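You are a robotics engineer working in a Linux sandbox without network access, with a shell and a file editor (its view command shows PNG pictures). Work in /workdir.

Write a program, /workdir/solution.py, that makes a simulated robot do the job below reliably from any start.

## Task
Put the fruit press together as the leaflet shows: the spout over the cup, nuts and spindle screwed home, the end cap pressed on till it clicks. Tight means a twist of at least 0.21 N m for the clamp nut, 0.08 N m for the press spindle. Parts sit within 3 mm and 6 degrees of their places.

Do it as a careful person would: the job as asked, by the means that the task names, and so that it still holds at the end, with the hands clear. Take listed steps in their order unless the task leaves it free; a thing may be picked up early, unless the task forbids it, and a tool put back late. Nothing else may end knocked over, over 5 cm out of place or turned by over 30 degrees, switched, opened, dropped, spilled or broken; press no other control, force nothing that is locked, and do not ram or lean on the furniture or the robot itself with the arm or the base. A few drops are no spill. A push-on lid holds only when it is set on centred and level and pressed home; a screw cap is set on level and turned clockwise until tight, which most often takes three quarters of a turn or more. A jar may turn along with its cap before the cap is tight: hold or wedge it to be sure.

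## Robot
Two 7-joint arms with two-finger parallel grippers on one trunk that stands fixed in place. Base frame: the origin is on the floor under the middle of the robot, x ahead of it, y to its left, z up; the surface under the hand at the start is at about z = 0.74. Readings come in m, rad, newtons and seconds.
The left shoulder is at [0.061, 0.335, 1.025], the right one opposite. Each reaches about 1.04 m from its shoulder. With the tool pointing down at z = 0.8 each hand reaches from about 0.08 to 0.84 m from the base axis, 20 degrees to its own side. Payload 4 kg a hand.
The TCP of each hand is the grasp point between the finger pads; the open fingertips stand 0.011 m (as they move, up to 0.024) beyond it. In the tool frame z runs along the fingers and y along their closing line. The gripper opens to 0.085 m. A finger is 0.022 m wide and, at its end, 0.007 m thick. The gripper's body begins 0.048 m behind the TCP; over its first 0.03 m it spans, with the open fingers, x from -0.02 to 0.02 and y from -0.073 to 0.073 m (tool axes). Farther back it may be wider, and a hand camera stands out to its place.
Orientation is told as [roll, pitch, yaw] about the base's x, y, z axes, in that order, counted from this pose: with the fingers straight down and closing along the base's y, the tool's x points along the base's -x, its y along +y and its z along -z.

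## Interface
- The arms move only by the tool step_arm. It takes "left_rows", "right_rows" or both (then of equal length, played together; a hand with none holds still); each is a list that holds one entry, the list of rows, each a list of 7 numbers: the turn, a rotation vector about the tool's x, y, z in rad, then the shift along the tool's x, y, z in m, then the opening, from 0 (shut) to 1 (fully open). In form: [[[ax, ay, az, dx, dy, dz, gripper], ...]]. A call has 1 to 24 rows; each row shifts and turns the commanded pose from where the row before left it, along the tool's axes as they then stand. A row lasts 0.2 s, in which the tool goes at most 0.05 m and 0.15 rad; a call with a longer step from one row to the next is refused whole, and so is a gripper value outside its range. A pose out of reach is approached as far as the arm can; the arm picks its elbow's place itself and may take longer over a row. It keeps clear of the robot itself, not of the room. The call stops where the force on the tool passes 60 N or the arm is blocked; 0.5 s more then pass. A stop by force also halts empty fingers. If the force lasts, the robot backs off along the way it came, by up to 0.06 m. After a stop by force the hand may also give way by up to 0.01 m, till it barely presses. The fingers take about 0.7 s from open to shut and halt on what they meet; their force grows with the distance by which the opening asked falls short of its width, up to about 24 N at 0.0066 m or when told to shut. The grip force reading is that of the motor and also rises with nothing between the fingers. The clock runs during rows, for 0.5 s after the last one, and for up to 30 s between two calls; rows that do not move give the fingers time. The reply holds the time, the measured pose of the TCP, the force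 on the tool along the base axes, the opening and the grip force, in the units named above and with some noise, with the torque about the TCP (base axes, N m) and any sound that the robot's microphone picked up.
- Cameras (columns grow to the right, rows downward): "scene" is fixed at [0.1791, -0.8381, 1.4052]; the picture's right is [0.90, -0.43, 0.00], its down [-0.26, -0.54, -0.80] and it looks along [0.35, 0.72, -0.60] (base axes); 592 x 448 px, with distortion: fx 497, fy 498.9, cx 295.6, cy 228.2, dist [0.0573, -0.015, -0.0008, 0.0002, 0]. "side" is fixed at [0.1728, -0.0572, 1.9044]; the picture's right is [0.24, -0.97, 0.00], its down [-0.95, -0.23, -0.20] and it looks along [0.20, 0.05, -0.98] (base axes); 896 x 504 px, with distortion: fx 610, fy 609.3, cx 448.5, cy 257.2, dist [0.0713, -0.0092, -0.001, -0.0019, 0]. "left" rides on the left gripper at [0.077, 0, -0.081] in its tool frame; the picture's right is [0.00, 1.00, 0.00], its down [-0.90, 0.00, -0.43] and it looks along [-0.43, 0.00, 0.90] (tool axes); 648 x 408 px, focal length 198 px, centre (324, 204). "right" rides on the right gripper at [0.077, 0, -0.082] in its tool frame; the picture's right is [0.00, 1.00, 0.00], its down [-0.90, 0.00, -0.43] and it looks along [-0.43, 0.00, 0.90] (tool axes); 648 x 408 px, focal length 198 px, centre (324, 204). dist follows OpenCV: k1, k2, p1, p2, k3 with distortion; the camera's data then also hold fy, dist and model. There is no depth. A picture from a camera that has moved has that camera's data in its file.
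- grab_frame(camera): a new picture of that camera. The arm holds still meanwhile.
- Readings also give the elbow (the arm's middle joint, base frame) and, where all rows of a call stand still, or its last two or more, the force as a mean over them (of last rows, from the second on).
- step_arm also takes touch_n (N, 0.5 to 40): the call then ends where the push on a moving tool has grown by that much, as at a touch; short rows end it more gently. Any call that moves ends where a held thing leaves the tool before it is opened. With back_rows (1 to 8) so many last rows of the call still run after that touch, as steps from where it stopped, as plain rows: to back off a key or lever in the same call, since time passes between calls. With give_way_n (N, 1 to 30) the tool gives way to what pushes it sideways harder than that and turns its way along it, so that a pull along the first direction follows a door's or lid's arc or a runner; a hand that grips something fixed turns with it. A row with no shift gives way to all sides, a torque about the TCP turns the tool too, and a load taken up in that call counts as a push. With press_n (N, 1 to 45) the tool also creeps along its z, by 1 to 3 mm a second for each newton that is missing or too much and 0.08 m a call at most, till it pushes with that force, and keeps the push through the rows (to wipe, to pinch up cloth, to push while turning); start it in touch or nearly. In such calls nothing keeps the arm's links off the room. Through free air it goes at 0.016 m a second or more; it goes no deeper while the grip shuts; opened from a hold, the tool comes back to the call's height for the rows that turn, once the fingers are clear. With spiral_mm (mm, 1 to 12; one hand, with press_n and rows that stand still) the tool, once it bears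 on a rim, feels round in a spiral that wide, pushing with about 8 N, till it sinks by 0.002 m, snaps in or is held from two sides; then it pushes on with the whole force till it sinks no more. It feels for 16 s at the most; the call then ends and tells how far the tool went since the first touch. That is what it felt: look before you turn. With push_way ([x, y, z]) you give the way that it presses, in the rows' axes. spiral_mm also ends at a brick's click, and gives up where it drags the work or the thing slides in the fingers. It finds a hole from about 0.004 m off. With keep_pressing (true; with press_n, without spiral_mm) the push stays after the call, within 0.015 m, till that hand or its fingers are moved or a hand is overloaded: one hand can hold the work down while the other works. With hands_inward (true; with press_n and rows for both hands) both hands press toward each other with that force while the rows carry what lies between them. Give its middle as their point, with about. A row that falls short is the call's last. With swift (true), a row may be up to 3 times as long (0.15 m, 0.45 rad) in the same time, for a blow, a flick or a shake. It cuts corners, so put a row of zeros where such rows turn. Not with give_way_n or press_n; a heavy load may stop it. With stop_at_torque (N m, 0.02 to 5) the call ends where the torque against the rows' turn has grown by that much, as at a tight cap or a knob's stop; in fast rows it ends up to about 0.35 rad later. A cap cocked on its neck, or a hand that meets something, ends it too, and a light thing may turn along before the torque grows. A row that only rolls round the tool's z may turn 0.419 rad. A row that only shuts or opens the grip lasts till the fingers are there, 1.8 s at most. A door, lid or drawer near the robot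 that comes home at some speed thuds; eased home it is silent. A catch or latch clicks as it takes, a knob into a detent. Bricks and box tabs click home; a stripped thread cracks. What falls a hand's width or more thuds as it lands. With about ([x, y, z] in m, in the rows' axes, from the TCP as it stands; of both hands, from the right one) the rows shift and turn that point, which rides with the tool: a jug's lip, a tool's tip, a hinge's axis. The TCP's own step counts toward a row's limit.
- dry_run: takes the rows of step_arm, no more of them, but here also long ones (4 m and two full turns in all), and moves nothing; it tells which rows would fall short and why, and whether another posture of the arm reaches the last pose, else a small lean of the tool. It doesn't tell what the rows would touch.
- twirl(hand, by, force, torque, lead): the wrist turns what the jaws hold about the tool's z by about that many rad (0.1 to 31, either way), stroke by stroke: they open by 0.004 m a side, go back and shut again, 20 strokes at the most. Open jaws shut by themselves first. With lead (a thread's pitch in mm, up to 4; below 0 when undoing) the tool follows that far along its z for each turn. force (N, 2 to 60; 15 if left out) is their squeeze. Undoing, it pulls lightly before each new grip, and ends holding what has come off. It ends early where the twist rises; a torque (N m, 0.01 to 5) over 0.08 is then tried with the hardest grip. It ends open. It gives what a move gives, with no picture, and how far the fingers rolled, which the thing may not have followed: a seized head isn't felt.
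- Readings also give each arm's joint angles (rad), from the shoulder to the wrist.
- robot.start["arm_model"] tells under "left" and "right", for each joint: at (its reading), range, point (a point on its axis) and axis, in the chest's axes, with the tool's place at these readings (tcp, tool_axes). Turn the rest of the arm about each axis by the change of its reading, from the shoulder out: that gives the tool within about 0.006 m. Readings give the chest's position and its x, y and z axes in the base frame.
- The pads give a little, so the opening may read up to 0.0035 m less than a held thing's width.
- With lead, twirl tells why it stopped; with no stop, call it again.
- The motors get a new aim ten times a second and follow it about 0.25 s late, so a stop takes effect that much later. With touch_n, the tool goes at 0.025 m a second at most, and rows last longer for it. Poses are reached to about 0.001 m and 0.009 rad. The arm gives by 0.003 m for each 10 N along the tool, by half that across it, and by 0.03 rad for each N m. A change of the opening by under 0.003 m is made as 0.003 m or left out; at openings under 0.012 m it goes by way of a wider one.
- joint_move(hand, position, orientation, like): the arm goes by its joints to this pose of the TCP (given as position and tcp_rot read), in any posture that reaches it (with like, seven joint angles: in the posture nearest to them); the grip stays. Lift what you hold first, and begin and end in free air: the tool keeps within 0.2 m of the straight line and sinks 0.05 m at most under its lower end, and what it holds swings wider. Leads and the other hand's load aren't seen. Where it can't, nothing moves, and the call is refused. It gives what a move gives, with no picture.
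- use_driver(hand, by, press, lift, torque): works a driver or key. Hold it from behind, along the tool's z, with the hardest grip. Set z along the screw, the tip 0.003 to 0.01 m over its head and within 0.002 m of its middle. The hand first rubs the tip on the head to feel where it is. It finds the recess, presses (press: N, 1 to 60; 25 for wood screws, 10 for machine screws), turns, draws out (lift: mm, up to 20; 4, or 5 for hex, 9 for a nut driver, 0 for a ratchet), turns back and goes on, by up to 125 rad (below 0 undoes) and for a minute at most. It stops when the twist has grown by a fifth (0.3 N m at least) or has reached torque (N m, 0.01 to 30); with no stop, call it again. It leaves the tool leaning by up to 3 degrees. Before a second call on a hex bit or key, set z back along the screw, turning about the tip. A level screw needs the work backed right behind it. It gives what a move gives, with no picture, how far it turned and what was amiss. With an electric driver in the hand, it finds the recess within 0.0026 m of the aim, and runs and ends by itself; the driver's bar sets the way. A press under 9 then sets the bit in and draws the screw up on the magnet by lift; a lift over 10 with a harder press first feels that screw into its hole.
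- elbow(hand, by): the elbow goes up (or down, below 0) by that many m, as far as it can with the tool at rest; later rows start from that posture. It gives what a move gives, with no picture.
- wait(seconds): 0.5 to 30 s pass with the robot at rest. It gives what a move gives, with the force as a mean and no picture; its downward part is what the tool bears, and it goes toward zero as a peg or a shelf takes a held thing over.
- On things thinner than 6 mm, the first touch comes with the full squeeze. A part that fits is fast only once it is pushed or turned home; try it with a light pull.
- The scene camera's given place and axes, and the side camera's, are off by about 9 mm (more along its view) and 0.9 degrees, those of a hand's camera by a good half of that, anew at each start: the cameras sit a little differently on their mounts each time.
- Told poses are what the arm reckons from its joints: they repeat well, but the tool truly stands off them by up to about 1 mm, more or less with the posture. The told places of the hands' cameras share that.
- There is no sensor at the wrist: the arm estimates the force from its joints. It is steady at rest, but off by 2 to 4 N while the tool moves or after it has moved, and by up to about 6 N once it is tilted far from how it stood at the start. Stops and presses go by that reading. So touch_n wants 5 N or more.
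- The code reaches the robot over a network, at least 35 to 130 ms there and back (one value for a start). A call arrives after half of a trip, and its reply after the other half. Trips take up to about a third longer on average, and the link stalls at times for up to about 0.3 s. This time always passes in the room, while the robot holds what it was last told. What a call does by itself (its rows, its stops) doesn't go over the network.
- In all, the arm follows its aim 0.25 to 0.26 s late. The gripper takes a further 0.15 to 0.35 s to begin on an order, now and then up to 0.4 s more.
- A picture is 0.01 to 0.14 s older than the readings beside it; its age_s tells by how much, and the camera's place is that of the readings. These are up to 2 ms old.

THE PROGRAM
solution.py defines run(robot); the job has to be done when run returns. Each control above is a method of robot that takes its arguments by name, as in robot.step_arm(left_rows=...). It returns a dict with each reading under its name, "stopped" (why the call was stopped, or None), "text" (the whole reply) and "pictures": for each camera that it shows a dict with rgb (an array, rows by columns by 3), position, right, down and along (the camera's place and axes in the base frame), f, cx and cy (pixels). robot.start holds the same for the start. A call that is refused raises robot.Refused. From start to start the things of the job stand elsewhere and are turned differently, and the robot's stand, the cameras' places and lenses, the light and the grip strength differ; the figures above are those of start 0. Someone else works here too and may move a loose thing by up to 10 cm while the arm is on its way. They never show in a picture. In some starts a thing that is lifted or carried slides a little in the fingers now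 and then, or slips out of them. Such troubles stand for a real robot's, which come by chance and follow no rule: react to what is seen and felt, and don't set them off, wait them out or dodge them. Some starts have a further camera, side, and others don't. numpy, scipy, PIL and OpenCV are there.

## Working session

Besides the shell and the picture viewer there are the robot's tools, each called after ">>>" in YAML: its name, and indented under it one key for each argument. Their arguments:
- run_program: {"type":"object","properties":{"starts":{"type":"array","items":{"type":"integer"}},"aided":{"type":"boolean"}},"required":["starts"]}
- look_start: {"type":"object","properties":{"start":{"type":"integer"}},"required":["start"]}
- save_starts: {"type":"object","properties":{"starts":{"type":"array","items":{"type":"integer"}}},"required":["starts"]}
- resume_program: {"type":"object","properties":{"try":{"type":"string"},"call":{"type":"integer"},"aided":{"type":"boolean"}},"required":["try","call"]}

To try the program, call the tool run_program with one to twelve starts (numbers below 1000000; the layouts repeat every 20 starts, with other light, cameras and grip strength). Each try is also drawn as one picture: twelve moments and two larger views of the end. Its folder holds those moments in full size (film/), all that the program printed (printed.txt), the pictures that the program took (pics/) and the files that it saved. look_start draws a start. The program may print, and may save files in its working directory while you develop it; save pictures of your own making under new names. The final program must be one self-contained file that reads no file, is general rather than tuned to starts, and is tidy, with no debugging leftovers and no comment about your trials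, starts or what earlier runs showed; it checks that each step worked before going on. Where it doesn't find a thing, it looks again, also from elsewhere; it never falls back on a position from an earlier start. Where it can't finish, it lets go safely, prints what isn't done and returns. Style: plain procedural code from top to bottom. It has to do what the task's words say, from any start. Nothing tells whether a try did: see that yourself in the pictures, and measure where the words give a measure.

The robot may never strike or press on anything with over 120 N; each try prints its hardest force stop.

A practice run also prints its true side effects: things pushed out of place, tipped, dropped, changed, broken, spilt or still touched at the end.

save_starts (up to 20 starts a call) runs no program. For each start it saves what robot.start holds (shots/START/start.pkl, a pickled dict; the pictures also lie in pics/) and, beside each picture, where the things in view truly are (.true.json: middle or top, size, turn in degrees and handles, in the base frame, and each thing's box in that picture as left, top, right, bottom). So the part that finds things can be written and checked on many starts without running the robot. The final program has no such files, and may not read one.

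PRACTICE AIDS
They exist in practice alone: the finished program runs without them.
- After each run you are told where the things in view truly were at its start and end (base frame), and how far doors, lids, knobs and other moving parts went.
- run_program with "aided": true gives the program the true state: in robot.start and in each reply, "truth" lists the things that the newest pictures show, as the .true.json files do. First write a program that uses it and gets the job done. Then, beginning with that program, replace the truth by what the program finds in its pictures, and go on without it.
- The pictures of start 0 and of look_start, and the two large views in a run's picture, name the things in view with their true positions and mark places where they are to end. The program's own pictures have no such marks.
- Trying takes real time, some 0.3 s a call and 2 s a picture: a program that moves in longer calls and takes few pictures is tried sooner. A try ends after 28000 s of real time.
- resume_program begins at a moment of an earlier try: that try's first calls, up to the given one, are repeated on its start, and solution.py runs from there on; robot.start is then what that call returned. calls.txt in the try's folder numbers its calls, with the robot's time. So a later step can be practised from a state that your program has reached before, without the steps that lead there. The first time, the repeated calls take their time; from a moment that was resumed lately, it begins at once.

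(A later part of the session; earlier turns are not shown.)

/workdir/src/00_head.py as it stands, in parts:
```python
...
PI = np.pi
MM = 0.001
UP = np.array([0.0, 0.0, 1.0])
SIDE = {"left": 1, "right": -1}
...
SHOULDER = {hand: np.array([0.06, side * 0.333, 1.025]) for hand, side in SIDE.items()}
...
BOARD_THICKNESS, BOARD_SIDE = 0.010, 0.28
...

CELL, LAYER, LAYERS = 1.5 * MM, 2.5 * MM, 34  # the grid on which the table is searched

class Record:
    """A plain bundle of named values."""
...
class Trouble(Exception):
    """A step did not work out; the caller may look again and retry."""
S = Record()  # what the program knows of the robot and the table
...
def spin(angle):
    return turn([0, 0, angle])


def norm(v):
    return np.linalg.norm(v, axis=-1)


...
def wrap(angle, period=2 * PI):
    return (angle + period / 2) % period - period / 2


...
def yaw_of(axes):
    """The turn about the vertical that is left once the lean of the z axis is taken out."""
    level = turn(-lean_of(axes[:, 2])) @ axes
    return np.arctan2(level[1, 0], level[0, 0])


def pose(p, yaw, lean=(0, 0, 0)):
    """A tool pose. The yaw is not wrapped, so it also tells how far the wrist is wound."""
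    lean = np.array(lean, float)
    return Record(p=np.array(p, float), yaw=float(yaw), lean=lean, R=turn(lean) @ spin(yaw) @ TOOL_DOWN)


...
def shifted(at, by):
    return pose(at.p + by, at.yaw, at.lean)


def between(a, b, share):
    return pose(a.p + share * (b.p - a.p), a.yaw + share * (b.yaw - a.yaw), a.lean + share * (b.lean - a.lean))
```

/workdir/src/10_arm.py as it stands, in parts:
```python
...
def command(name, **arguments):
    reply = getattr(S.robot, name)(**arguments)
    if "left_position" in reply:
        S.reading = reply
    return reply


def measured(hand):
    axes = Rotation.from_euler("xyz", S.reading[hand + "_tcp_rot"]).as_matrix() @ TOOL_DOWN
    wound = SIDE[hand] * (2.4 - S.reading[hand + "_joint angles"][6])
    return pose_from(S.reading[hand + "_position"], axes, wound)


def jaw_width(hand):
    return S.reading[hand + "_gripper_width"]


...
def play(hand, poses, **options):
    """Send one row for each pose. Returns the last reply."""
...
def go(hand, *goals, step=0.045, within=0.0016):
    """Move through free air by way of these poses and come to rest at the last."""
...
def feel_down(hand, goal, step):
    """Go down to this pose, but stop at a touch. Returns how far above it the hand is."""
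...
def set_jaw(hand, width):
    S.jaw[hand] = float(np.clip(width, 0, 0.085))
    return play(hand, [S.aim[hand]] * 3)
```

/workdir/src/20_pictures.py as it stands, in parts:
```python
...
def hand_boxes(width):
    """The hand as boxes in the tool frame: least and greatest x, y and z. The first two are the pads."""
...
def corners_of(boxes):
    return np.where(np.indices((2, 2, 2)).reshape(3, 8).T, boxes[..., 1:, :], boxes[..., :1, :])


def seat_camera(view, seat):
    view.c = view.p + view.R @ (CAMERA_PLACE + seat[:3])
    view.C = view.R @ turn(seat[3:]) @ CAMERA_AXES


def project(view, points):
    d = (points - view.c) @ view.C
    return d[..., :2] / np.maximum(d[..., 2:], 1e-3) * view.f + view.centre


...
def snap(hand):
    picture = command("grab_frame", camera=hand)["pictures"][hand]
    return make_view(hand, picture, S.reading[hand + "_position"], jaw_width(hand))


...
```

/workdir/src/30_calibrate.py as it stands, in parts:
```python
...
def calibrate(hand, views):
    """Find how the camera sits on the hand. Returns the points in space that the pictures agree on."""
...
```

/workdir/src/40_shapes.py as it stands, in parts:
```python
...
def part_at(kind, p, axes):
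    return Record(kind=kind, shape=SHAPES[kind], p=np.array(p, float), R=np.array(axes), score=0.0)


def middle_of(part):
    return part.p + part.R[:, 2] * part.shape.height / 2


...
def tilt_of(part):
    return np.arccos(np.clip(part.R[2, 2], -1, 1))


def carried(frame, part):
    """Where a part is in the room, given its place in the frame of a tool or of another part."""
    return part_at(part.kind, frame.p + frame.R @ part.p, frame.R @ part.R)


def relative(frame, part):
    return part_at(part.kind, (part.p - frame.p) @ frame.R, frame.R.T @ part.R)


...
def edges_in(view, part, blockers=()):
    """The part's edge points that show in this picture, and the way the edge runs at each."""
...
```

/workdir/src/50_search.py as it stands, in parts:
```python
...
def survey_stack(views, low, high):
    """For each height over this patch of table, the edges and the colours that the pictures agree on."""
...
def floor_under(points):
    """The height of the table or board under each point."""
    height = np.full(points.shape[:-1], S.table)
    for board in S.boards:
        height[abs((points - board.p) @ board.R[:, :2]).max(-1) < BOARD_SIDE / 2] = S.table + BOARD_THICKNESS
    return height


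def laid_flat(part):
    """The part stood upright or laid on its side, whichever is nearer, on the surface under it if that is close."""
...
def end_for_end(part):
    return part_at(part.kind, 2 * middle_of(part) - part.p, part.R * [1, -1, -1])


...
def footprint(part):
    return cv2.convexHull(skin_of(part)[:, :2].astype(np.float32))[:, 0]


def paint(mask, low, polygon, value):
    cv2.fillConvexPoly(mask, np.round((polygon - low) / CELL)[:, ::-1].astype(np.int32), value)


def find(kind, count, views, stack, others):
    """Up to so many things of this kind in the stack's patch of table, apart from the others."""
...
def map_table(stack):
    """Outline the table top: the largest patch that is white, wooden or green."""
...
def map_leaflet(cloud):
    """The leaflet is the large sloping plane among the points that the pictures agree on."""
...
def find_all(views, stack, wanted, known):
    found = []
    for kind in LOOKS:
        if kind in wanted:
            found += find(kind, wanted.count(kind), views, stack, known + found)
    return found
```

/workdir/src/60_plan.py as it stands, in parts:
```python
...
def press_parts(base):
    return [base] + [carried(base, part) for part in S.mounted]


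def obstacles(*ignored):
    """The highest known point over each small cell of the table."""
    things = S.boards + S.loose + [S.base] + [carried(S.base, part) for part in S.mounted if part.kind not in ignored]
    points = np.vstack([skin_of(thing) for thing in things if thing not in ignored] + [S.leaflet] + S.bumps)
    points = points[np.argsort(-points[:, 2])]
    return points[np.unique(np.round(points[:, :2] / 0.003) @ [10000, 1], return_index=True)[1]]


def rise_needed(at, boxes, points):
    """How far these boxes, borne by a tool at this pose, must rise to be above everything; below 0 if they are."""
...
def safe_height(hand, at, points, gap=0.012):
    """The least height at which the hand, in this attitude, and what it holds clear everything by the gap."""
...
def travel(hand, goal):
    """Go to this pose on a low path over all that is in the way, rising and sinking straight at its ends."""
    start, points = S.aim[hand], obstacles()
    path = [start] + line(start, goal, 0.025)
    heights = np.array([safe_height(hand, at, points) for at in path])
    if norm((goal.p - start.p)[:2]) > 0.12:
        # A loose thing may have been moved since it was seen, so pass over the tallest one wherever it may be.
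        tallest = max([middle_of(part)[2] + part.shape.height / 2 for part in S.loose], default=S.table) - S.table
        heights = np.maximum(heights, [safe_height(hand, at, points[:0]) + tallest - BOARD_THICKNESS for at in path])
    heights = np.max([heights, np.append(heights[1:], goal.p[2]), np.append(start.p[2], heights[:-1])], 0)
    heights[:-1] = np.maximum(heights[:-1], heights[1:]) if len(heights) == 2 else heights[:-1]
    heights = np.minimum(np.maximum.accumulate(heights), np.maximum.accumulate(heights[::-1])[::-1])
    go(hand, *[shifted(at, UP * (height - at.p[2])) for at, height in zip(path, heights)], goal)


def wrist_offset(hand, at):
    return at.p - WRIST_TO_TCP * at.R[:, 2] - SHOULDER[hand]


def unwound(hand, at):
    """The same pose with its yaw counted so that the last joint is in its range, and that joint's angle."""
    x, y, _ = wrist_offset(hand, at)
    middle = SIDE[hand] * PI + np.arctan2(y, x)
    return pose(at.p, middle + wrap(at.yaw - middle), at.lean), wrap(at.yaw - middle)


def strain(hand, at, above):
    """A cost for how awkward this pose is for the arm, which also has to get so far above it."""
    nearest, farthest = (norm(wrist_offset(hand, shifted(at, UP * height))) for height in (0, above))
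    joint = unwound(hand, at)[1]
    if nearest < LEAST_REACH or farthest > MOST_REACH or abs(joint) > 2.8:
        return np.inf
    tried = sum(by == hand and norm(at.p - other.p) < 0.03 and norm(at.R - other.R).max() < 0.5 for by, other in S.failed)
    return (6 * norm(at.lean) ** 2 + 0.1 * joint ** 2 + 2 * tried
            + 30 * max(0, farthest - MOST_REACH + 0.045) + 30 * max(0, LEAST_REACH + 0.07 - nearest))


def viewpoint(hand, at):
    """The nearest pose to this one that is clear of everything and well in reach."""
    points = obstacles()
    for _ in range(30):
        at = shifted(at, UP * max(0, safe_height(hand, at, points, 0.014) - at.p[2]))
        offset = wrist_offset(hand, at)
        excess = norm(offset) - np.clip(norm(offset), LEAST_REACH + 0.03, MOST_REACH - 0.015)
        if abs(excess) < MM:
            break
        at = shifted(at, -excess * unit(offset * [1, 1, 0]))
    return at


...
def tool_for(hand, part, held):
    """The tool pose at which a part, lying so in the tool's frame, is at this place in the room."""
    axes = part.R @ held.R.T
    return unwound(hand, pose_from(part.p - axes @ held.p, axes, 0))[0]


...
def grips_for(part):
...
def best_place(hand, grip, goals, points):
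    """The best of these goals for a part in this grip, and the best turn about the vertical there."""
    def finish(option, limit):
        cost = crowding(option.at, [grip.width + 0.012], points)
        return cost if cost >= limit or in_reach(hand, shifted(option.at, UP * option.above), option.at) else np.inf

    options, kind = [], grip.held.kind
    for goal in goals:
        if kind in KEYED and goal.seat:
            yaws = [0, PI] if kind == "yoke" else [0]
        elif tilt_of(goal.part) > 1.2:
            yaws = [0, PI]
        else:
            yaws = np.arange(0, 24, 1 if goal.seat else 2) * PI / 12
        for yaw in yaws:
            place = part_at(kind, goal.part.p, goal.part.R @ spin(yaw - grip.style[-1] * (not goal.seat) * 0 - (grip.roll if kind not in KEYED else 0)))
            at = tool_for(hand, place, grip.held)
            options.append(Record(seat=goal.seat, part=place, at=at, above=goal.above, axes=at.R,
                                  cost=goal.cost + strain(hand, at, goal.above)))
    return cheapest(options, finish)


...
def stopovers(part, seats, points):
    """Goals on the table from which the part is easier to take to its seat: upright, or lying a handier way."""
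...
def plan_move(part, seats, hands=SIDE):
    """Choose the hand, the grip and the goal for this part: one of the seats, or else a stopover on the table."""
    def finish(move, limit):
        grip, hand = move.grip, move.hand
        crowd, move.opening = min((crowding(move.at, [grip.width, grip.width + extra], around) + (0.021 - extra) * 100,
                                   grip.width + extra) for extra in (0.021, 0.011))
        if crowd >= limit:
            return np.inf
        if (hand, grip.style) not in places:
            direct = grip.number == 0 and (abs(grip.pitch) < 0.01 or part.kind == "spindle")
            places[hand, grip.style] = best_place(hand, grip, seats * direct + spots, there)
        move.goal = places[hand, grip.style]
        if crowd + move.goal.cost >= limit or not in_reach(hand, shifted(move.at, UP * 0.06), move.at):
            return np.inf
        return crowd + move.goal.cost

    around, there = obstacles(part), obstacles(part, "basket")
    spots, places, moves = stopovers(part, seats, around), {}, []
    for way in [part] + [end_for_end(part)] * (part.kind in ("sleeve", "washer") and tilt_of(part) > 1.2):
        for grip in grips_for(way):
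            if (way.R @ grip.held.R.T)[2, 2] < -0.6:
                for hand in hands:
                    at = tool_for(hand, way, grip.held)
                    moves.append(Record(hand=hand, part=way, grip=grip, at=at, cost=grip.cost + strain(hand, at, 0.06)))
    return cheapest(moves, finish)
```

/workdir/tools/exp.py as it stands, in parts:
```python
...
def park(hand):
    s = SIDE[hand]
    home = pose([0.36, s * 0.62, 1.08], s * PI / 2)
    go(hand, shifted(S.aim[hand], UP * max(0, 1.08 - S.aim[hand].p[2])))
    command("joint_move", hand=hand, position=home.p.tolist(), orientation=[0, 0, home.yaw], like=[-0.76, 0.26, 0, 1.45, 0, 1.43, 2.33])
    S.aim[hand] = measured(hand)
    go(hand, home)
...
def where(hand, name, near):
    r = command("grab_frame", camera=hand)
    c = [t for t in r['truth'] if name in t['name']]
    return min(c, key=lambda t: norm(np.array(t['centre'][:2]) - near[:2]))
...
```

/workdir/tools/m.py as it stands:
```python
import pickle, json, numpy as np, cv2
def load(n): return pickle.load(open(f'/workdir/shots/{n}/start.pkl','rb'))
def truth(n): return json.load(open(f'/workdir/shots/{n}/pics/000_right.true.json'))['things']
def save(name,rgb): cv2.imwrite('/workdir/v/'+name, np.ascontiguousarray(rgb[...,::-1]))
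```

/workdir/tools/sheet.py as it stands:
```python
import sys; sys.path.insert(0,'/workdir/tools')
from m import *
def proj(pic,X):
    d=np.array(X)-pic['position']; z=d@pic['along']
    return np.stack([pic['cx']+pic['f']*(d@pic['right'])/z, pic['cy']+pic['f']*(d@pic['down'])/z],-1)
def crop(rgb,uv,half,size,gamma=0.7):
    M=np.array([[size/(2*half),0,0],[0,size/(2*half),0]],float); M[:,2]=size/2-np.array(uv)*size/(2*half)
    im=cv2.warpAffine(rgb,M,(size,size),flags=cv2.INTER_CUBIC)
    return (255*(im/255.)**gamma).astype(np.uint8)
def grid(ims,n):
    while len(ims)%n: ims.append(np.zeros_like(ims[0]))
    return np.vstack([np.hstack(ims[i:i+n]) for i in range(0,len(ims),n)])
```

```bash
cd /workdir; python - <<'E'
def sub(p,a,b):
    s=open(p).read(); assert a in s,(p,a); open(p,'w').write(s.replace(a,b))
P='src/60_plan.py'
sub(P,'''goal.part.R @ spin(yaw - grip.style[-1] * (not goal.seat) * 0 - (grip.roll if kind not in KEYED else 0)))''','''goal.part.R @ spin(yaw - grip.roll * (kind not in KEYED)))''')
sub(P,'''Record(seat=goal.seat, part=place, at=at, above=goal.above, axes=at.R,
                                  cost=goal.cost + strain(hand, at, goal.above)))''','''Record(seat=goal.seat, at=at, above=goal.above, cost=goal.cost + strain(hand, at, goal.above)))''')
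sub(P,'''nearest, farthest = (norm(''','''nearest, farthest = sorted(norm(''')
sub(P,'''    heights = np.max([heights, np.append(heights[1:], goal.p[2]), np.append(start.p[2], heights[:-1])], 0)
    heights[:-1] = np.maximum(heights[:-1], heights[1:]) if len(heights) == 2 else heights[:-1]
''','''    if not S.held:
        heights = np.maximum(heights, [at.p[2] for at in path])
    heights = np.max([heights, np.append(heights[1:], goal.p[2]), np.append(start.p[2], heights[:-1])], 0)
''')
sub(P,'''    go(hand, *[shifted(at, UP * (height - at.p[2])) for at, height in zip(path, heights)], goal)''','''    go(hand, *[at_height(at, height) for at, height in zip(path, heights)], goal)''')
sub(P,'''        at = shifted(at, UP * max(0, safe_height(hand, at, points, 0.014) - at.p[2]))''','''        at = at_height(at, max(at.p[2], safe_height(hand, at, points, 0.014)))''')
sub('src/00_head.py','''def between(''','''def at_height(at, height):
    return pose([*at.p[:2], height], at.yaw, at.lean)


def between(''')
E
cat > src/70_look.py <<'E'


# ---------------------------------------------------------------- looking

SURVEY = [(0.39, 0.50, 0.98, 0.6, 0), (0.40, 0.30, 0.98, 0.3, 0), (0.40, 0.10, 0.98, 0, 0), (0.44, 0.08, 1.04, 0, -0.5),
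          (0.56, 0.06, 1.04, 0, 0), (0.60, 0.26, 1.04, 0.2, 0), (0.60, 0.48, 1.04, 0.4, 0), (0.56, 0.36, 1.04, PI, 0),
          (0.48, 0.16, 1.04, PI, 0), (0.46, 0.08, 1.04, PI, -0.5), (0.44, 0.12, 1.04, PI / 2, -0.3)]
TWO_SIDES = [(-0.01, 0.05), (-0.01, -0.05)]
ALL_SIDES = [(-0.01, 0.07), (-0.06, 0), (-0.01, -0.07), (0.03, 0)]


def home_of(hand):
    return pose([0.36, SIDE[hand] * 0.62, 1.08], SIDE[hand] * PI / 2)


def park(hand):
    """Take the hand up and out to its own side, and give the arm a plain posture there."""
    home = home_of(hand)
    if norm(S.aim[hand].p - home.p) < 0.01:
        return
    if S.base:
        travel(hand, home)
    else:
        go(hand, at_height(S.aim[hand], max(home.p[2], S.aim[hand].p[2])))
    try:
        command("joint_move", hand=hand, position=home.p.tolist(), orientation=[0, 0, home.yaw],
                like=[-0.76, 0.26, 0, 1.45, 0, 1.43, 2.33])
        S.aim[hand] = measured(hand)
    except S.robot.Refused:
        pass
    go(hand, home)


def use(hand):
    park("left" if hand == "right" else "right")


def look(hand):
    view = snap(hand)
    view.blockers = [carried(view, S.held)] if S.held else []
    return view


def look_round(hand, point, yaw, offsets, height=0.07):
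    """Pictures of this point from so many places round it, given in the tool's x and y."""
    views = []
    for x, y in offsets:
        at = pose(point + UP * height, yaw)
        travel(hand, viewpoint(hand, unwound(hand, shifted(at, at.R @ [x, y, 0]))[0]))
        views.append(look(hand))
    return views


def survey(hand):
    use(hand)
    S.jaw[hand], side, views = 0.085, SIDE[hand], []
    park(hand)
    for x, y, z, yaw, lean in SURVEY:
        at = pose([x, 0.06 + side * y, z], side * yaw, [0, lean, 0])
        travel(hand, viewpoint(hand, at)) if S.base else go(hand, at)
        views.append(look(hand))
    park(hand)
    return views


def note_spots(stack):
    """List the plain places among the things on the table, each with the radius that is plain round it."""
    things = S.boards + S.loose + [S.base]
    cells = np.dstack([stack.low + CELL * np.stack(np.indices(stack.odd[0].shape), -1), stack.odd[0] * 0])
    cells[..., 2] = floor_under(cells)
    on_board, inside = cells[..., 2] > S.table, np.zeros(stack.odd[0].shape, np.uint8)
    paint(inside, stack.low, cv2.convexHull(np.vstack([footprint(thing) for thing in things]))[:, 0], 1)
    plain = (np.where(on_board, stack.odd[round(BOARD_THICKNESS / LAYER)], stack.odd[0]) < 0.3) & (inside > 0)
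    clear = sum(cv2.distanceTransform((plain & (on_board == level)).astype(np.uint8), cv2.DIST_L2, 5) for level in (0, 1))
    S.spots = [(cells[i, j], clear[i, j] * CELL) for i, j in 10 * np.argwhere(clear[::10, ::10] * CELL > 0.016)]


def study_table():
    """Survey the table with both hands, calibrate their cameras, and find the boards, the leaflet and the parts."""
    views = {hand: survey(hand) for hand in SIDE}
    cloud = np.vstack([calibrate(hand, views[hand]) for hand in SIDE])
    views = views["left"] + views["right"]
    stack = survey_stack(views, *TABLE_PATCH)
    map_table(stack)
    map_leaflet(cloud)
    S.boards = find("board", 2, views, stack, [])
    things = find_all(views, stack, ["base", "stand"] + [step.kind for step in STEPS], [])
    if not things or things[0].kind != "base":
        raise Trouble("the press base is not to be seen")
    S.base, S.loose = things[0], things[1:]
    note_spots(stack)


def search_near(hand, kind, place):
    """Look for a thing round the place where it was last."""
    use(hand)
    place = np.array([*place[:2], S.table])
    yaw = unwound(hand, pose(place, S.aim[hand].yaw))[0].yaw
    views = look_round(hand, place, yaw, [(-0.02, 0.1), (-0.09, 0.04), (-0.09, -0.04), (-0.02, -0.1), (0.05, 0)], 0.17)
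    stack = survey_stack(views, place[:2] - 0.16, place[:2] + 0.16)
    return find(kind, 1, views, stack, S.loose + [S.base] * (kind != "base"))


def search(kind):
    """Look for a part that is not where it was: near there, then over the whole table."""
    if S.lost and S.lost.kind == kind:
        place = middle_of(S.lost)
        S.loose += search_near(min(SIDE, key=lambda hand: norm(place - SHOULDER[hand])), kind, place)
        S.lost = None
    if not any(part.kind == kind for part in S.loose):
        views = survey("left") + survey("right")
        wanted = ["stand"] + [step.kind for step in STEPS[len(S.mounted):]]
        S.loose = find_all(views, survey_stack(views, *TABLE_PATCH), wanted, [S.base])


def in_view(part, view):
    """Whether this picture still shows the part where it is thought to be."""
    return fit(part, [view], [0.1, 0.1, 0, 0, 0, 0], 1.5 * MM).score > 0.5 * LOOKS[part.kind][0]


def track(part, views, fitting=refit):
    """Bring a loose part's place up to date from new pictures."""
    on_press = part.p[2] > S.table + 0.03
    for view in views:
        view.blockers = press_parts(S.base) if on_press else []
    found = fitting(part, views)
    if not in_view(found, views[-1]):
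        S.loose.remove(part)
        S.lost = part
        raise Trouble(f"the {part.kind} is not where it was")
    part.p, part.R = found.p, found.R


def press_edges(view, base):
    """The edges of the base and the yoke, as far as the parts on the press leave them in sight."""
    parts = press_parts(base)
    edges = [edges_in(view, part, [other for other in parts if other is not part])
             for part in parts if part.kind in ("base", "yoke")]
    return [np.vstack(half) for half in zip(*edges)]


def track_press(views):
    base = fit(S.base, views, [1, 1, 0.3, 0, 0, 0.2], edges_of=press_edges)
    if base.score < 0.2:
        S.base_moved = True
        raise Trouble("the press is not where it was")
    S.base = base


def track_held(view):
    """Find how the held part sits in the fingers; it may have slid or tipped since it was taken."""
    local = Record(**vars(view))
    local.p, local.R, local.blockers = np.zeros(3), np.eye(3), []
    seat_camera(local, S.seat[view.hand])
    held, down = S.held, -view.R[2]
    firm = fit(held, [local], [0.3, 0.1, 0.02, 0, 0, 0.1 * (held.kind in KEYED)])
    slid = max((fit(part_at(held.kind, held.p + down * drop, held.R), [local],
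                    [0.3, 0.1, 1, 0.1, 0.5, 0.1 * (held.kind in KEYED)]) for drop in (0, 0.005, 0.01)), key=score_of)
    S.held = slid if slid.score > 1.15 * firm.score else firm
    return S.held.score > 0.5 * LOOKS[held.kind][0]
E
cat > src/80_handle.py <<'E'


# ---------------------------------------------------------------- taking and placing

def lift(hand):
    at = S.aim[hand]
    go(hand, shifted(at, 0.012 * UP), step=0.006, within=0.004)
    go(hand, at_height(at, max(at.p[2] + 0.015, safe_height(hand, at, obstacles()))), step=0.025, within=0.004)


def take(move, part, views):
    """Go down round the part, looking at it on the way, and shut the fingers on it."""
    hand, grip = move.hand, move.grip
    part.p, part.R = move.part.p, move.part.R
    S.jaw[hand] = move.opening
    hover = at_height(move.at, safe_height(hand, move.at, obstacles(), 0.016))
    travel(hand, hover)
    views = views + [look(hand)]
    track(part, views)
    at = tool_for(hand, part, grip.held)
    go(hand, at_height(at, hover.p[2]))
    short = feel_down(hand, at, 0.005)
    go(hand, S.aim[hand] if short > 0.002 else at)
    track(part, views[-1:] + [look(hand)])
    error = relative(measured(hand), part).p - grip.held.p
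    if short > 0.002:
        tips = measured(hand).p + corners_of(hand_boxes(move.opening)[:2])[:, 1::2].mean(1) @ at.R.T
        S.bumps.append(tips + 0.002 * UP)
        raise Trouble(f"something is in the way of the fingers beside the {part.kind}")
    if abs(error[0]) > 0.004 or abs(error[1]) > 0.005:
        raise Trouble(f"the {part.kind} is not between the fingers")
    set_jaw(hand, grip.width - 0.006 if part.kind == "cup" else 0)
    if abs(jaw_width(hand) + 0.001 - grip.width) > 0.0045:
        set_jaw(hand, move.opening)
        raise Trouble(f"the fingers did not shut on the {part.kind} as they should")
    S.loose.remove(part)
    S.held, S.grip, S.origin = part_at(part.kind, grip.held.p + error * [1, 0, 0.5], grip.held.R), grip, part


def check_hold(hand):
    """Look at the held part; returns the picture."""
    view = snap(hand)
    if not track_held(view) or jaw_width(hand) < S.grip.width - 0.0048:
        S.lost, S.held = carried(view, S.held), None
        raise Trouble(f"the {S.lost.kind} has slipped out of the fingers")
    view.blockers = [carried(view, S.held)]
    return view


def let_go(hand):
    """Open the fingers and rise clear. Returns where the part was let go."""
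    part, S.held = carried(measured(hand), S.held), None
    set_jaw(hand, max(S.grip.width + 0.011, 0.019))
    S.loose.append(part)
    lift(hand)
    return part


def set_down(hand, goal):
    """Put the held part down on the table."""
    place = carried(goal.at, S.grip.held)
    travel(hand, shifted(tool_for(hand, place, S.held), 0.02 * UP))
    check_hold(hand)
    at = tool_for(hand, place, S.held)
    go(hand, shifted(at, 0.012 * UP))
    feel_down(hand, shifted(at, -0.005 * UP), 0.002)
    part = let_go(hand)
    flat = laid_flat(part)[0]
    part.p, part.R = flat.p, flat.R


def line_up(hand, goal):
    """Bring the held part over its seat, by pictures of the part and of the press. Returns the tool's pose at the seat."""
    place = relative(S.base, carried(goal.at, S.grip.held))
    travel(hand, shifted(tool_for(hand, carried(S.base, place), S.held), goal.above * UP))
    for _ in range(3):
        track_press([check_hold(hand)])
        at = tool_for(hand, carried(S.base, place), S.held)
        hover, now = shifted(at, goal.above * UP), measured(hand)
        go(hand, hover, step=0.01, within=0.0008)
        if norm(now.p - hover.p) < 0.003 and norm(now.R - hover.R).max() < 0.03:
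            break
    return at


def push(hand, force, rows, **options):
    """Press straight down with this force while these rows run."""
    return play(hand, rows, press_n=force, push_way=(-S.aim[hand].R[2]).tolist(), **options)


def lower(hand, at, step):
    """Lower the held part onto its seat, feeling for the way in if it lands on a rim. Returns the height left."""
    beyond = 0.004
    left = feel_down(hand, shifted(at, -beyond * UP), 0.0025) - beyond
    if left > (step.entry + step.rest) / 2 + 0.002:
        push(hand, 8, [S.aim[hand]] * 3, spiral_mm=4)
        left = feel_down(hand, at_height(S.aim[hand], at.p[2] - beyond), 0.0025) - beyond
    return left


def screw_home(hand, at, step):
    """Turn the nut or spindle clockwise till it takes its torque. Returns whether it did."""
    for _ in range(6):
        reply = command("twirl", hand=hand, by=16, force=15, torque=step.torque, lead=step.pitch)
        S.aim[hand], S.jaw[hand] = measured(hand), jaw_width(hand)
        if "rose to the torque asked for" in (reply["stopped"] or ""):
            return True
        if S.aim[hand].p[2] < at.p[2] - 0.002:
            break
    return False


def turn_onto_hexagon(hand, at):
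    """Turn the wheel under a light push till it drops over the spindle's hexagon."""
    for _ in range(14):
        now = S.aim[hand]
        if now.p[2] < at.p[2] + 0.008:
            feel_down(hand, at_height(now, at.p[2] - 0.004), 0.002)
            return True
        turned_on = pose(now.p, now.yaw - 0.1, now.lean)
        push(hand, 6, [turned_on] * 3)
    return False


def press_cap(hand):
    """Push the cap on till it clicks."""
    for force in (30, 38, 45):
        if push(hand, force, [S.aim[hand]] * 4).get("heard"):
            return True
    return False


def check_seat(hand, part, step, seat):
    """Look whether the part sits in its place. If it does it counts as mounted, if not as loose."""
    S.loose.remove(part)
    S.mounted.append(relative(S.base, part))
    try:
        views = look_round(hand, part.p + UP * part.shape.height, S.aim[hand].yaw, TWO_SIDES, 0.06)
        track_press(views)
    finally:
        S.mounted.pop()
        S.loose.append(part)
    for view in views:
        view.blockers = press_parts(S.base)
    place = carried(S.base, seat)
    axes = spin(yaw_of(part.R))
    found = max((fit(part_at(part.kind, place.p + UP * rise, axes), views, [0.3, 0.3, 0.3, 0.1, 0.1, 0.1 * (part.kind in KEYED)])
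                 for rise in np.arange(0, step.entry + 0.004, 0.006)), key=score_of)
    if found.score < 0.5 * LOOKS[part.kind][0]:
        S.loose.remove(part)
        S.lost = part
        raise Trouble(f"the {part.kind} is not on the press")
    part.p, part.R = found.p, found.R
    miss = found.p - place.p
    turned_by = wrap(yaw_of(found.R) - yaw_of(place.R), PI) * (part.kind in KEYED)
    return norm(miss[:2]) < 0.0024 and abs(miss[2]) < 0.0026 and tilt_of(found) < 0.08 and abs(turned_by) < 0.08
E
cat > src/90_main.py <<'E'


# ---------------------------------------------------------------- the job

def leaflet_step(kind, places, entry, rest=0, pitch=0, torque=0):
    """places: where the part's foot ends, in the base's frame; entry: how far above that it meets the press;
    rest: how far above it comes to rest before it is screwed, turned or pressed home. All in millimetres."""
    return Record(kind=kind, places=np.array(places) * MM, entry=entry * MM, rest=rest * MM, pitch=pitch, torque=torque)


def on_rods(height):
    return [(82, 0, height), (-82, 0, height)]


STEPS = [
    leaflet_step("cup", [(0, -93, 15)], 3),
    leaflet_step("tray", [(0, 0, 48)], 7),
    leaflet_step("basket", [(0, 0, 60)], 16),
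    leaflet_step("strainer", [(0, 0, 60)], 55),
    leaflet_step("plunger", [(0, 0, 64)], 51),
    *[leaflet_step("sleeve", on_rods(95), 100)] * 2,
    leaflet_step("yoke", [(0, 0, 155)], 40),
    *[leaflet_step("washer", on_rods(171), 24)] * 2,
    *[leaflet_step("nut", on_rods(179), 16, rest=7.5, pitch=1.25, torque=0.33)] * 2,
    leaflet_step("spindle", [(0, 0, 136)], 35, rest=16, pitch=4, torque=0.15),
    leaflet_step("wheel", [(0, 0, 187)], 22, rest=12),
    leaflet_step("cap", [(0, 0, 199)], 10, rest=2),
]


def open_seats(step):
    """The places of this step that are still empty, as goals for a move."""
    goals = []
    for place in step.places:
        if step.kind in ("strainer", "plunger"):
            place = np.append(next(part.p[:2] for part in S.mounted if part.kind == "basket"), place[2])
        if not any(part.kind == step.kind and norm(part.p - place) < 0.02 for part in S.mounted):
            seat = part_at(step.kind, place, np.eye(3))
            goals.append(Record(seat=seat, part=carried(S.base, seat), above=step.entry + 0.015, cost=0))
    return goals


def engaged(part, step):
    """The empty seat that this part is already on its way into, if any."""
    return [goal for goal in open_seats(step) if tilt_of(part) < 0.12 and norm((part.p - goal.part.p)[:2]) < 0.0024
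            and part.p[2] < goal.part.p[2] + (step.entry + step.rest) / 2]


def choose_move(part, step, hands=SIDE):
    move = plan_move(part, engaged(part, step) or open_seats(step), hands)
    if move.cost == np.inf:
        S.bumps, S.failed = [], []
        S.loose.remove(part)
        S.lost = part
        raise Trouble(f"no way to take the {part.kind} was found")
    return move


def attempt(step):
    """Take one part of this step a stage further. Returns True once it is mounted."""
    if not any(part.kind == step.kind for part in S.loose):
        search(step.kind)
    parts = [part for part in S.loose if part.kind == step.kind]
    if not parts:
        raise Trouble(f"no {step.kind} is to be seen")
    part = max(parts, key=lambda part: part.p[2] - tilt_of(part) / 10)
    move = S.move = choose_move(part, step)
    S.hand = move.hand
    use(move.hand)
    plain = tilt_of(part) < 0.05
    views = look_round(move.hand, middle_of(part) + UP * part.shape.height / 2, move.at.yaw, TWO_SIDES if plain else ALL_SIDES)
    track(part, views, settle)
    move = S.move = choose_move(part, step)
    hand, goal = move.hand, move.goal
    if hand != S.hand:
        S.hand, views = hand, []
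        use(hand)
    under_way = engaged(part, step)
    take(move, part, views)
    if under_way:
        at = at_height(S.aim[hand], S.aim[hand].p[2] - part.p[2] + under_way[0].part.p[2])
    else:
        lift(hand)
        check_hold(hand)
        if not goal.seat:
            set_down(hand, goal)
            return False
        at = line_up(hand, goal)
    if lower(hand, at, step) > (step.entry + step.rest) / 2 + 0.002:
        raise Trouble(f"the {step.kind} does not go in")
    if step.torque:
        fast = norm(at.lean) < 0.1 and screw_home(hand, at, step)
    elif step.kind == "wheel":
        fast = turn_onto_hexagon(hand, at)
    else:
        fast = step.kind != "cap" or press_cap(hand)
    part = let_go(hand)
    if not (check_seat(hand, part, step, goal.seat) and fast):
        return False
    S.loose.remove(part)
    S.mounted.append(relative(S.base, part) if part.kind == "basket" else goal.seat)
    return True


def recover():
    """Bring the working hand up and clear, and put down what it still holds."""
    hand = S.hand
    S.aim[hand] = measured(hand)
    if S.move:
        S.failed += [(hand, S.move.at), (hand, S.move.goal.at)]
    lift(hand)
    if S.held:
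        check_hold(hand)
        points = obstacles()
        goal = best_place(hand, S.grip, stopovers(S.origin, [], points), points)
        set_down(hand, goal if goal.cost < np.inf else Record(at=tool_for(hand, S.origin, S.grip.held)))
    if S.base_moved:
        S.base_moved = False
        S.base = (search_near(hand, "base", S.base.p) + [S.base])[0]


def mount(step):
    troubled = False
    for _ in range(12):
        try:
            if troubled:
                recover()
            troubled, S.move = False, None
            if attempt(step):
                return True
        except Trouble as trouble:
            print(f"{step.kind}: {trouble}")
            troubled = True
    return False


def run(robot):
    S.robot, S.reading, S.table = robot, robot.start, 0.74
    S.aim = {hand: measured(hand) for hand in SIDE}
    S.jaw = {hand: 0.085 for hand in SIDE}
    S.seat = {hand: np.zeros(6) for hand in SIDE}
    S.boards, S.loose, S.mounted, S.bumps, S.failed = [], [], [], [], []
    S.base = S.held = S.lost = S.move = None
    S.base_moved, S.hand = False, "right"
    study_table()
    for step in STEPS:
        if not mount(step):
            break
        print(f"{step.kind}: in place")
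    for hand in (S.hand, *SIDE):
        park(hand)
    if len(S.mounted) < len(STEPS):
        print("Not done:", ", ".join(step.kind for step in STEPS[len(S.mounted):]))
E
python - <<'E'
p='/workdir/src/00_head.py'; s=open(p).read()
s=s.replace('''CELL, LAYER''','''TABLE_PATCH = np.array([(0.12, -0.72), (0.84, 0.76)])  # the part of the room that a survey covers
CELL, LAYER''',1); open(p,'w').write(s)
E
cat > /tmp/p.py <<'E'
exec(open('/workdir/tools/lib.py').read())
def in_reach(*a): return True
def describe(m):
    if m.cost==np.inf: return 'NONE'
    g=m.grip; return f"{m.hand[0]}{'' if m.goal.seat else ' RELAY'+str(m.goal.at.p.round(2))} c{m.cost:.1f} lean{np.degrees(norm(m.at.lean)):.0f}/{np.degrees(norm(m.goal.at.lean)):.0f} st{g.number},{np.degrees(g.pitch):.0f},{g.style[3]*1e3:.0f},{g.style[4]*1e3:.0f} o{(m.opening-g.width)*1e3:.0f}"
for n in map(int,sys.argv[1:]):
    F,S.table_top,S.leaflet,S.behind_leaflet,odd=pickle.load(open(f'v/found{n}.pkl','rb')); S.table=0.74
    F=[part_at(*f[:3]) for f in F]; S.boards=F[-2:]; S.base=F[0]; S.loose=F[1:-2]; S.mounted=[]; S.bumps=[]; S.failed=[]; S.held=None
    if not any(p.kind=='spindle' for p in S.loose): print('   (no spindle)')
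    note_spots(Record(low=TABLE_PATCH[0],odd={0:odd[0].astype(np.float32),4:odd[1].astype(np.float32)})); s=f'{n} spots {len(S.spots)}:'; t0=time.time()
    for step in STEPS:
        parts=[p for p in S.loose if p.kind==step.kind]
        if not parts: continue
        part=parts[0]
        for k in range(3):
            m=plan_move(part,open_seats(step))
            if m.cost>2.5: s+=f' {step.kind}/{np.degrees(tilt_of(part)):.0f} {describe(m)};'
            if m.cost==np.inf: break
            q=carried(m.goal.at,m.grip.held); part.p,part.R=q.p,q.R
            if m.goal.seat: break
        S.loose.remove(part); S.mounted.append(m.goal.seat if m.cost<np.inf and m.goal.seat else open_seats(step)[0].seat)
    print(s,f'{time.time()-t0:.0f}s',flush=True)
E
export OMP_NUM_THREADS=1 OPENBLAS_NUM_THREADS=1
(python /tmp/s.py 0 1 2 3 4 5 6 7 8 9 > /tmp/o1 2>&1 & python /tmp/s.py 10 11 12 13 14 15 16 17 18 19 > /tmp/o2 2>&1; wait); cat /tmp/o1 /tmp/o2 | sed 's/np.float64//g; s/B\[.*\]:/:/'
```

```text
0 44s : tray/9 d3.9 t-0 y0 s0.49; washer/51 d1.4 t3 y0 s0.48; nut/12 d1.6 t-12 y0 s0.55;
1 39s :
2 39s : spindle/90 NONE;
3 39s : basket/0 d2.7 t0 y0 s0.52;
4 39s : tray/10 d3.9 t-1 y-1 s0.48;
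5 39s : washer/49 d0.9 t4 y0 s0.50;
6 42s : spindle/90 NONE;
7 42s : spindle/90 NONE;
8 39s : basket/12 d2.6 t1 y0 s0.52;
9 45s : nut/13 d2.1 t-13 y0 s0.51;
10 42s :
11 39s : tray/8 d3.4 t0 y0 s0.48; spindle/90 d3.1 t-1 y0 s0.19;
12 40s : nut/13 d2.2 t3 y0 s0.45;
13 43s :
14 38s : spindle/90 NONE;
15 41s :
16 42s : tray/8 d3.8 t0 y-1 s0.49; spindle/0 d3.0 t0 y0 s0.33;
17 43s :
18 46s : spindle/90 NONE;
19 41s : base/0 d2.8 t0 y-0 s0.54; tray/0 d3.3 t0 y-1 s0.46; basket/0 d3.6 t0 y0 s0.56; strainer/0 d2.7 t0 y0 s0.73; nut/13 d2.0 t-13 y0 s0.55; no stand
```

```bash
cd /workdir; export OMP_NUM_THREADS=1 OPENBLAS_NUM_THREADS=1
(timeout 500 python /tmp/p.py 0 1 2 3 4 5 6 7 8 9 > /tmp/o1 2>&1 & timeout 500 python /tmp/p.py 10 11 12 13 14 15 16 17 18 19 > /tmp/o2 2>&1; wait); cat /tmp/o1 /tmp/o2
```

```text
Traceback (most recent call last):
  File "/tmp/p.py", line 16, in <module>
    m=plan_move(part,open_seats(step))
  File "<string>", line 1113, in plan_move
TypeError: can't multiply sequence by non-int of type 'numpy.bool'
Traceback (most recent call last):
  File "/tmp/p.py", line 16, in <module>
    m=plan_move(part,open_seats(step))
  File "<string>", line 1113, in plan_move
TypeError: can't multiply sequence by non-int of type 'numpy.bool'
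```

```bash
cd /workdir; export OMP_NUM_THREADS=1 OPENBLAS_NUM_THREADS=1
cat > tools/ed.py <<'E'
def sub(p,a,b,n=1):
    p='/workdir/src/'+[f for f in __import__('os').listdir('/workdir/src') if f.startswith(str(p))][0]
    s=open(p).read(); assert s.count(a)>=1,(p,a); assert n==0 or s.count(a)==n,(p,a,s.count(a)); open(p,'w').write(s.replace(a,b))
def between(p,a,b,new):
    p='/workdir/src/'+[f for f in __import__('os').listdir('/workdir/src') if f.startswith(str(p))][0]
    s=open(p).read(); i=s.index(a); j=s.index(b,i) if b else len(s); open(p,'w').write(s[:i]+new+s[j:])
E
python - <<'E'
exec(open('/workdir/tools/ed.py').read())
sub(60,'''seats * direct + spots''','''seats + spots if direct else spots''')
sub(60,'''    for way in [part] + [end_for_end(part)] * (part.kind in ("sleeve", "washer") and tilt_of(part) > 1.2):''','''    for way in (part, end_for_end(part)) if part.kind in ("sleeve", "washer") else (part,):''')
sub(60,'''            if (way.R @ grip.held.R.T)[2, 2] < -0.6:''','''            if (way.R @ grip.held.R.T)[2, 2] < -0.6 and tilt_of(way) < 2:''')
E
wc -l src/*; (timeout 500 python /tmp/p.py 0 1 2 3 4 5 6 7 8 9 > /tmp/o1 2>&1 & timeout 500 python /tmp/p.py 10 11 12 13 14 15 16 17 18 19 > /tmp/o2 2>&1; wait); cat /tmp/o1 /tmp/o2
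```

```text
  110 src/00_head.py
   89 src/10_arm.py
  103 src/20_pictures.py
   79 src/30_calibrate.py
  223 src/40_shapes.py
  261 src/50_search.py
  254 src/60_plan.py
  160 src/70_look.py
  156 src/80_handle.py
  153 src/90_main.py
 1588 total
0 spots 159: yoke/0 r c3.0 lean0/0 st0,0,2,0 o21; washer/54 l RELAY[ 0.39 -0.19  0.78] c12.9 lean39/15 st0,15,2,0 o21; nut/0 NONE; 10s
1 spots 280: washer/36 NONE; nut/0 NONE; 5s
   (no spindle)
2 spots 205: 6s
3 spots 149: yoke/0 r c2.7 lean0/0 st0,0,0,0 o11; spindle/90 r RELAY[0.41 0.14 0.77] c16.6 lean0/0 st1,90,0,0 o21; spindle/90 r c10.4 lean30/60 st0,60,0,5 o21; 16s
4 spots 362: spindle/90 r RELAY[ 0.67 -0.27  0.77] c18.4 lean0/0 st1,-90,0,5 o11; spindle/90 r c9.4 lean30/60 st0,-60,0,-5 o21; 14s
5 spots 200: yoke/0 NONE; washer/53 l c5.4 lean53/0 st0,0,0,0 o21; spindle/90 r c14.6 lean15/75 st0,75,0,5 o11; wheel/19 r RELAY[0.4  0.06 0.76] c10.1 lean19/0 st0,0,0,0 o21; 22s
   (no spindle)
6 spots 183: washer/47 NONE; nut/45 l c3.9 lean45/0 st0,0,0,0 o21; cap/0 l c3.8 lean0/0 st0,0,0,0 o21; 15s
   (no spindle)
7 spots 146: 6s
8 spots 186: 6s
9 spots 247: nut/0 NONE; spindle/90 r RELAY[ 0.54 -0.04  0.77] c27.8 lean30/30 st2,-60,0,-5 o11; spindle/90 l c9.5 lean30/60 st0,-60,0,-5 o21; 31s
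10 spots 200: sleeve/0 r RELAY[ 0.38 -0.06  0.8 ] c10.3 lean0/0 st0,0,0,0 o21; yoke/0 NONE; 8s
11 spots 156: spindle/89 r RELAY[0.28 0.13 0.77] c20.8 lean1/0 st1,-90,0,5 o21; spindle/90 l c9.6 lean30/60 st0,60,0,5 o21; 17s
12 spots 247: spindle/90 l c9.7 lean30/60 st0,60,0,5 o21; wheel/0 NONE; 12s
13 spots 191: nut/32 r c3.5 lean32/0 st0,0,0,0 o21; spindle/90 l RELAY[0.57 0.15 0.77] c21.2 lean15/15 st2,-75,0,0 o21; spindle/90 l c10.3 lean30/60 st0,-60,0,-5 o21; 29s
   (no spindle)
14 spots 143: yoke/0 NONE; wheel/0 NONE; cap/0 r RELAY[ 0.44 -0.21  0.78] c8.3 lean0/0 st0,0,0,0 o21; 9s
15 spots 147: sleeve/90 r RELAY[0.39 0.08 0.77] c15.1 lean0/0 st0,90,0,0 o21; sleeve/90 l RELAY[0.39 0.08 0.77] c13.8 lean0/0 st0,-90,0,0 o21; sleeve/90 l RELAY[0.39 0.08 0.77] c13.8 lean0/0 st0,-90,0,0 o21; 18s
16 spots 178: 6s
17 spots 305: spindle/90 l c9.5 lean30/60 st0,-60,0,-5 o21; 19s
   (no spindle)
18 spots 355: washer/0 NONE; 6s
19 spots 146: sleeve/0 r RELAY[0.48 0.08 0.8 ] c9.9 lean0/0 st0,0,0,0 o21; sleeve/0 r RELAY[0.48 0.08 0.8 ] c9.6 lean0/0 st0,0,0,0 o21; yoke/0 NONE; washer/0 r RELAY[0.46 0.09 0.77] c8.7 lean0/0 st0,0,0,0 o21; washer/0 r RELAY[0.46 0.09 0.77] c8.8 lean0/0 st0,0,0,0 o21; nut/0 l c4.5 lean0/0 st0,0,0,0 o21; spindle/0 l c2.8 lean20/20 st0,20,2,0 o21; 18s
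```

```bash
cd /workdir; export OMP_NUM_THREADS=1 OPENBLAS_NUM_THREADS=1
cat > /tmp/q.py <<'E'
exec(open('/workdir/tools/lib.py').read())
for n,kind,tilt in [(0,'nut',0),(1,'washer',1),(5,'yoke',0),(6,'washer',1),(10,'yoke',0),(12,'wheel',0),(14,'yoke',0),(14,'wheel',0),(18,'washer',0),(19,'yoke',0)]:
    F,S.table_top,S.leaflet,S.behind_leaflet,odd=pickle.load(open(f'v/found{n}.pkl','rb')); S.table=0.74
    F=[part_at(*f[:3]) for f in F]; S.boards=F[-2:]; S.base=F[0]; S.loose=F[1:-2]; S.mounted=[]; S.bumps=[]; S.failed=[]; S.held=None
    for part in S.loose:
        if part.kind==kind and (tilt_of(part)>0.1)==tilt:
            pts=obstacles(part); out=[]
            for g in grips_for(part):
                if (part.R @ g.held.R.T)[2, 2] > -0.6: continue
                for h in SIDE:
                    at=tool_for(h,part,g.held); b=np.vstack([hand_boxes(g.width),hand_boxes(g.width+0.011)])
                    out.append((round(rise_needed(at,b,pts)*1e3,1),round(rise_needed(at,b,pts[:0])*1e3,1),round(strain(h,at,0.06),1),h[0],round(float(norm(wrist_offset(h,at))),3),round(np.degrees(g.pitch))))
            out=[tuple(float(x) if not isinstance(x,str) else x for x in o) for o in out]
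            print(n,kind,part.p,round(np.degrees(tilt_of(part))),sorted(out)[:2],sorted(o for o in out if o[2]<99)[:2])
E
python /tmp/q.py
```

```text
0 nut [ 0.385 -0.441  0.74 ] 0 [(-7.0, -7.0, 0.1, 'r', 0.347, 0.0), (-7.0, -7.0, 0.2, 'r', 0.347, 0.0)] [(-7.0, -7.0, 0.1, 'r', 0.347, 0.0), (-7.0, -7.0, 0.2, 'r', 0.347, 0.0)]
0 nut [ 0.585 -0.136  0.74 ] 0 [(2.8, 2.8, 0.1, 'r', 0.564, 0.0), (2.8, 2.8, 0.4, 'r', 0.564, 0.0)] [(2.8, 2.8, 0.1, 'r', 0.564, 0.0), (2.8, 2.8, 0.4, 'r', 0.564, 0.0)]
1 washer [ 0.319 -0.433  0.745] 36 [(-4.0, -4.0, inf, 'l', 0.801, -30.0), (-4.0, -4.0, inf, 'l', 0.801, 30.0)] [(-1.6, -1.6, 0.4, 'r', 0.322, -45.0), (-1.6, -1.6, 1.1, 'r', 0.322, 45.0)]
5 yoke [ 0.66 -0.19  0.75] 0 [(-4.0, -4.0, 0.2, 'r', 0.62, 0.0), (-4.0, -4.0, 0.3, 'r', 0.62, 0.0)] [(-4.0, -4.0, 0.2, 'r', 0.62, 0.0), (-4.0, -4.0, 0.3, 'r', 0.62, 0.0)]
6 washer [ 0.533 -0.048  0.748] 47 [(19.8, 0.4, 0.4, 'l', 0.655, -60.0), (19.8, 0.4, 0.8, 'r', 0.515, -60.0)] [(19.8, 0.4, 0.4, 'l', 0.655, -60.0), (19.8, 0.4, 0.8, 'r', 0.515, -60.0)]
10 yoke [ 0.605 -0.282  0.75 ] 0 [(8.0, -4.0, 0.2, 'r', 0.55, 0.0), (8.0, -4.0, 0.3, 'r', 0.55, 0.0)] [(8.0, -4.0, 0.2, 'r', 0.55, 0.0), (8.0, -4.0, 0.3, 'r', 0.55, 0.0)]
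12 wheel [ 0.275 -0.422  0.74 ] 0 [(-4.0, -4.0, inf, 'l', 0.787, 0.0), (-4.0, -4.0, inf, 'l', 0.787, 0.0)] []
14 yoke [ 0.661 -0.189  0.75 ] 0 [(-4.0, -4.0, 0.2, 'r', 0.621, 0.0), (-4.0, -4.0, 0.3, 'r', 0.621, 0.0)] [(-4.0, -4.0, 0.2, 'r', 0.621, 0.0), (-4.0, -4.0, 0.3, 'r', 0.621, 0.0)]
14 wheel [ 0.422 -0.395  0.74 ] 0 [(-4.0, -4.0, 0.0, 'r', 0.37, 0.0), (-4.0, -4.0, 0.0, 'r', 0.37, 0.0)] [(-4.0, -4.0, 0.0, 'r', 0.37, 0.0), (-4.0, -4.0, 0.0, 'r', 0.37, 0.0)]
18 washer [ 0.392 -0.219  0.75 ] 0 [(-3.3, -3.3, 0.0, 'r', 0.356, 0.0), (-3.3, -3.3, 0.0, 'r', 0.356, 0.0)] [(-3.3, -3.3, 0.0, 'r', 0.356, 0.0), (-3.3, -3.3, 0.0, 'r', 0.356, 0.0)]
18 washer [ 0.713 -0.223  0.74 ] 0 [(106.1, -3.3, 0.3, 'r', 0.663, 0.0), (106.1, -3.3, 0.3, 'r', 0.663, 0.0)] [(106.1, -3.3, 0.3, 'r', 0.663, 0.0), (106.1, -3.3, 0.3, 'r', 0.663, 0.0)]
19 yoke [ 0.71 -0.14  0.75] 0 [(-4.0, -4.0, 0.7, 'r', 0.68, 0.0), (-4.0, -4.0, 0.8, 'r', 0.68, 0.0)] [(-4.0, -4.0, 0.7, 'r', 0.68, 0.0), (-4.0, -4.0, 0.8, 'r', 0.68, 0.0)]
```

```bash
cd /workdir; export OMP_NUM_THREADS=1 OPENBLAS_NUM_THREADS=1
cat > /tmp/q.py <<'E'
exec(open('/workdir/tools/lib.py').read())
ims=[]
for n in (14,19,5):
    F,S.table_top,S.leaflet,S.behind_leaflet,odd=pickle.load(open(f'v/found{n}.pkl','rb')); S.table=0.74
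    ims.append(cv2.resize(np.repeat((odd[1].astype(np.float32)[80:420,100:950,None]*400).clip(0,255).astype(np.uint8),3,2),(648,260)))
top=grid(ims[:2],2); ims=[]
for n in (18,4):
    V=survey(n); map_leaflet(S.cloud); L=S.leaflet.reshape(32,45,3); print(norm(L[0,0]-L[0,-1]),L[0,0],L[-1,0])
    v=V[15]; im=v.rgb.copy()
    for x in project(v,np.vstack([L[0],L[-1],L[:,0],L[:,-1]])): cv2.circle(im,tuple(x.astype(int)),1,(255,0,255),-1)
    ims.append(im)
save('a.png',np.vstack([top,grid(ims,2)]))
E
python /tmp/q.py
```

```text
0.45744995598560295 [ 0.583 -0.173  0.74 ] [ 0.737 -0.173  1.009]
0.4442516961711946 [0.646 0.278 0.74 ] [0.8   0.268 1.009]
```

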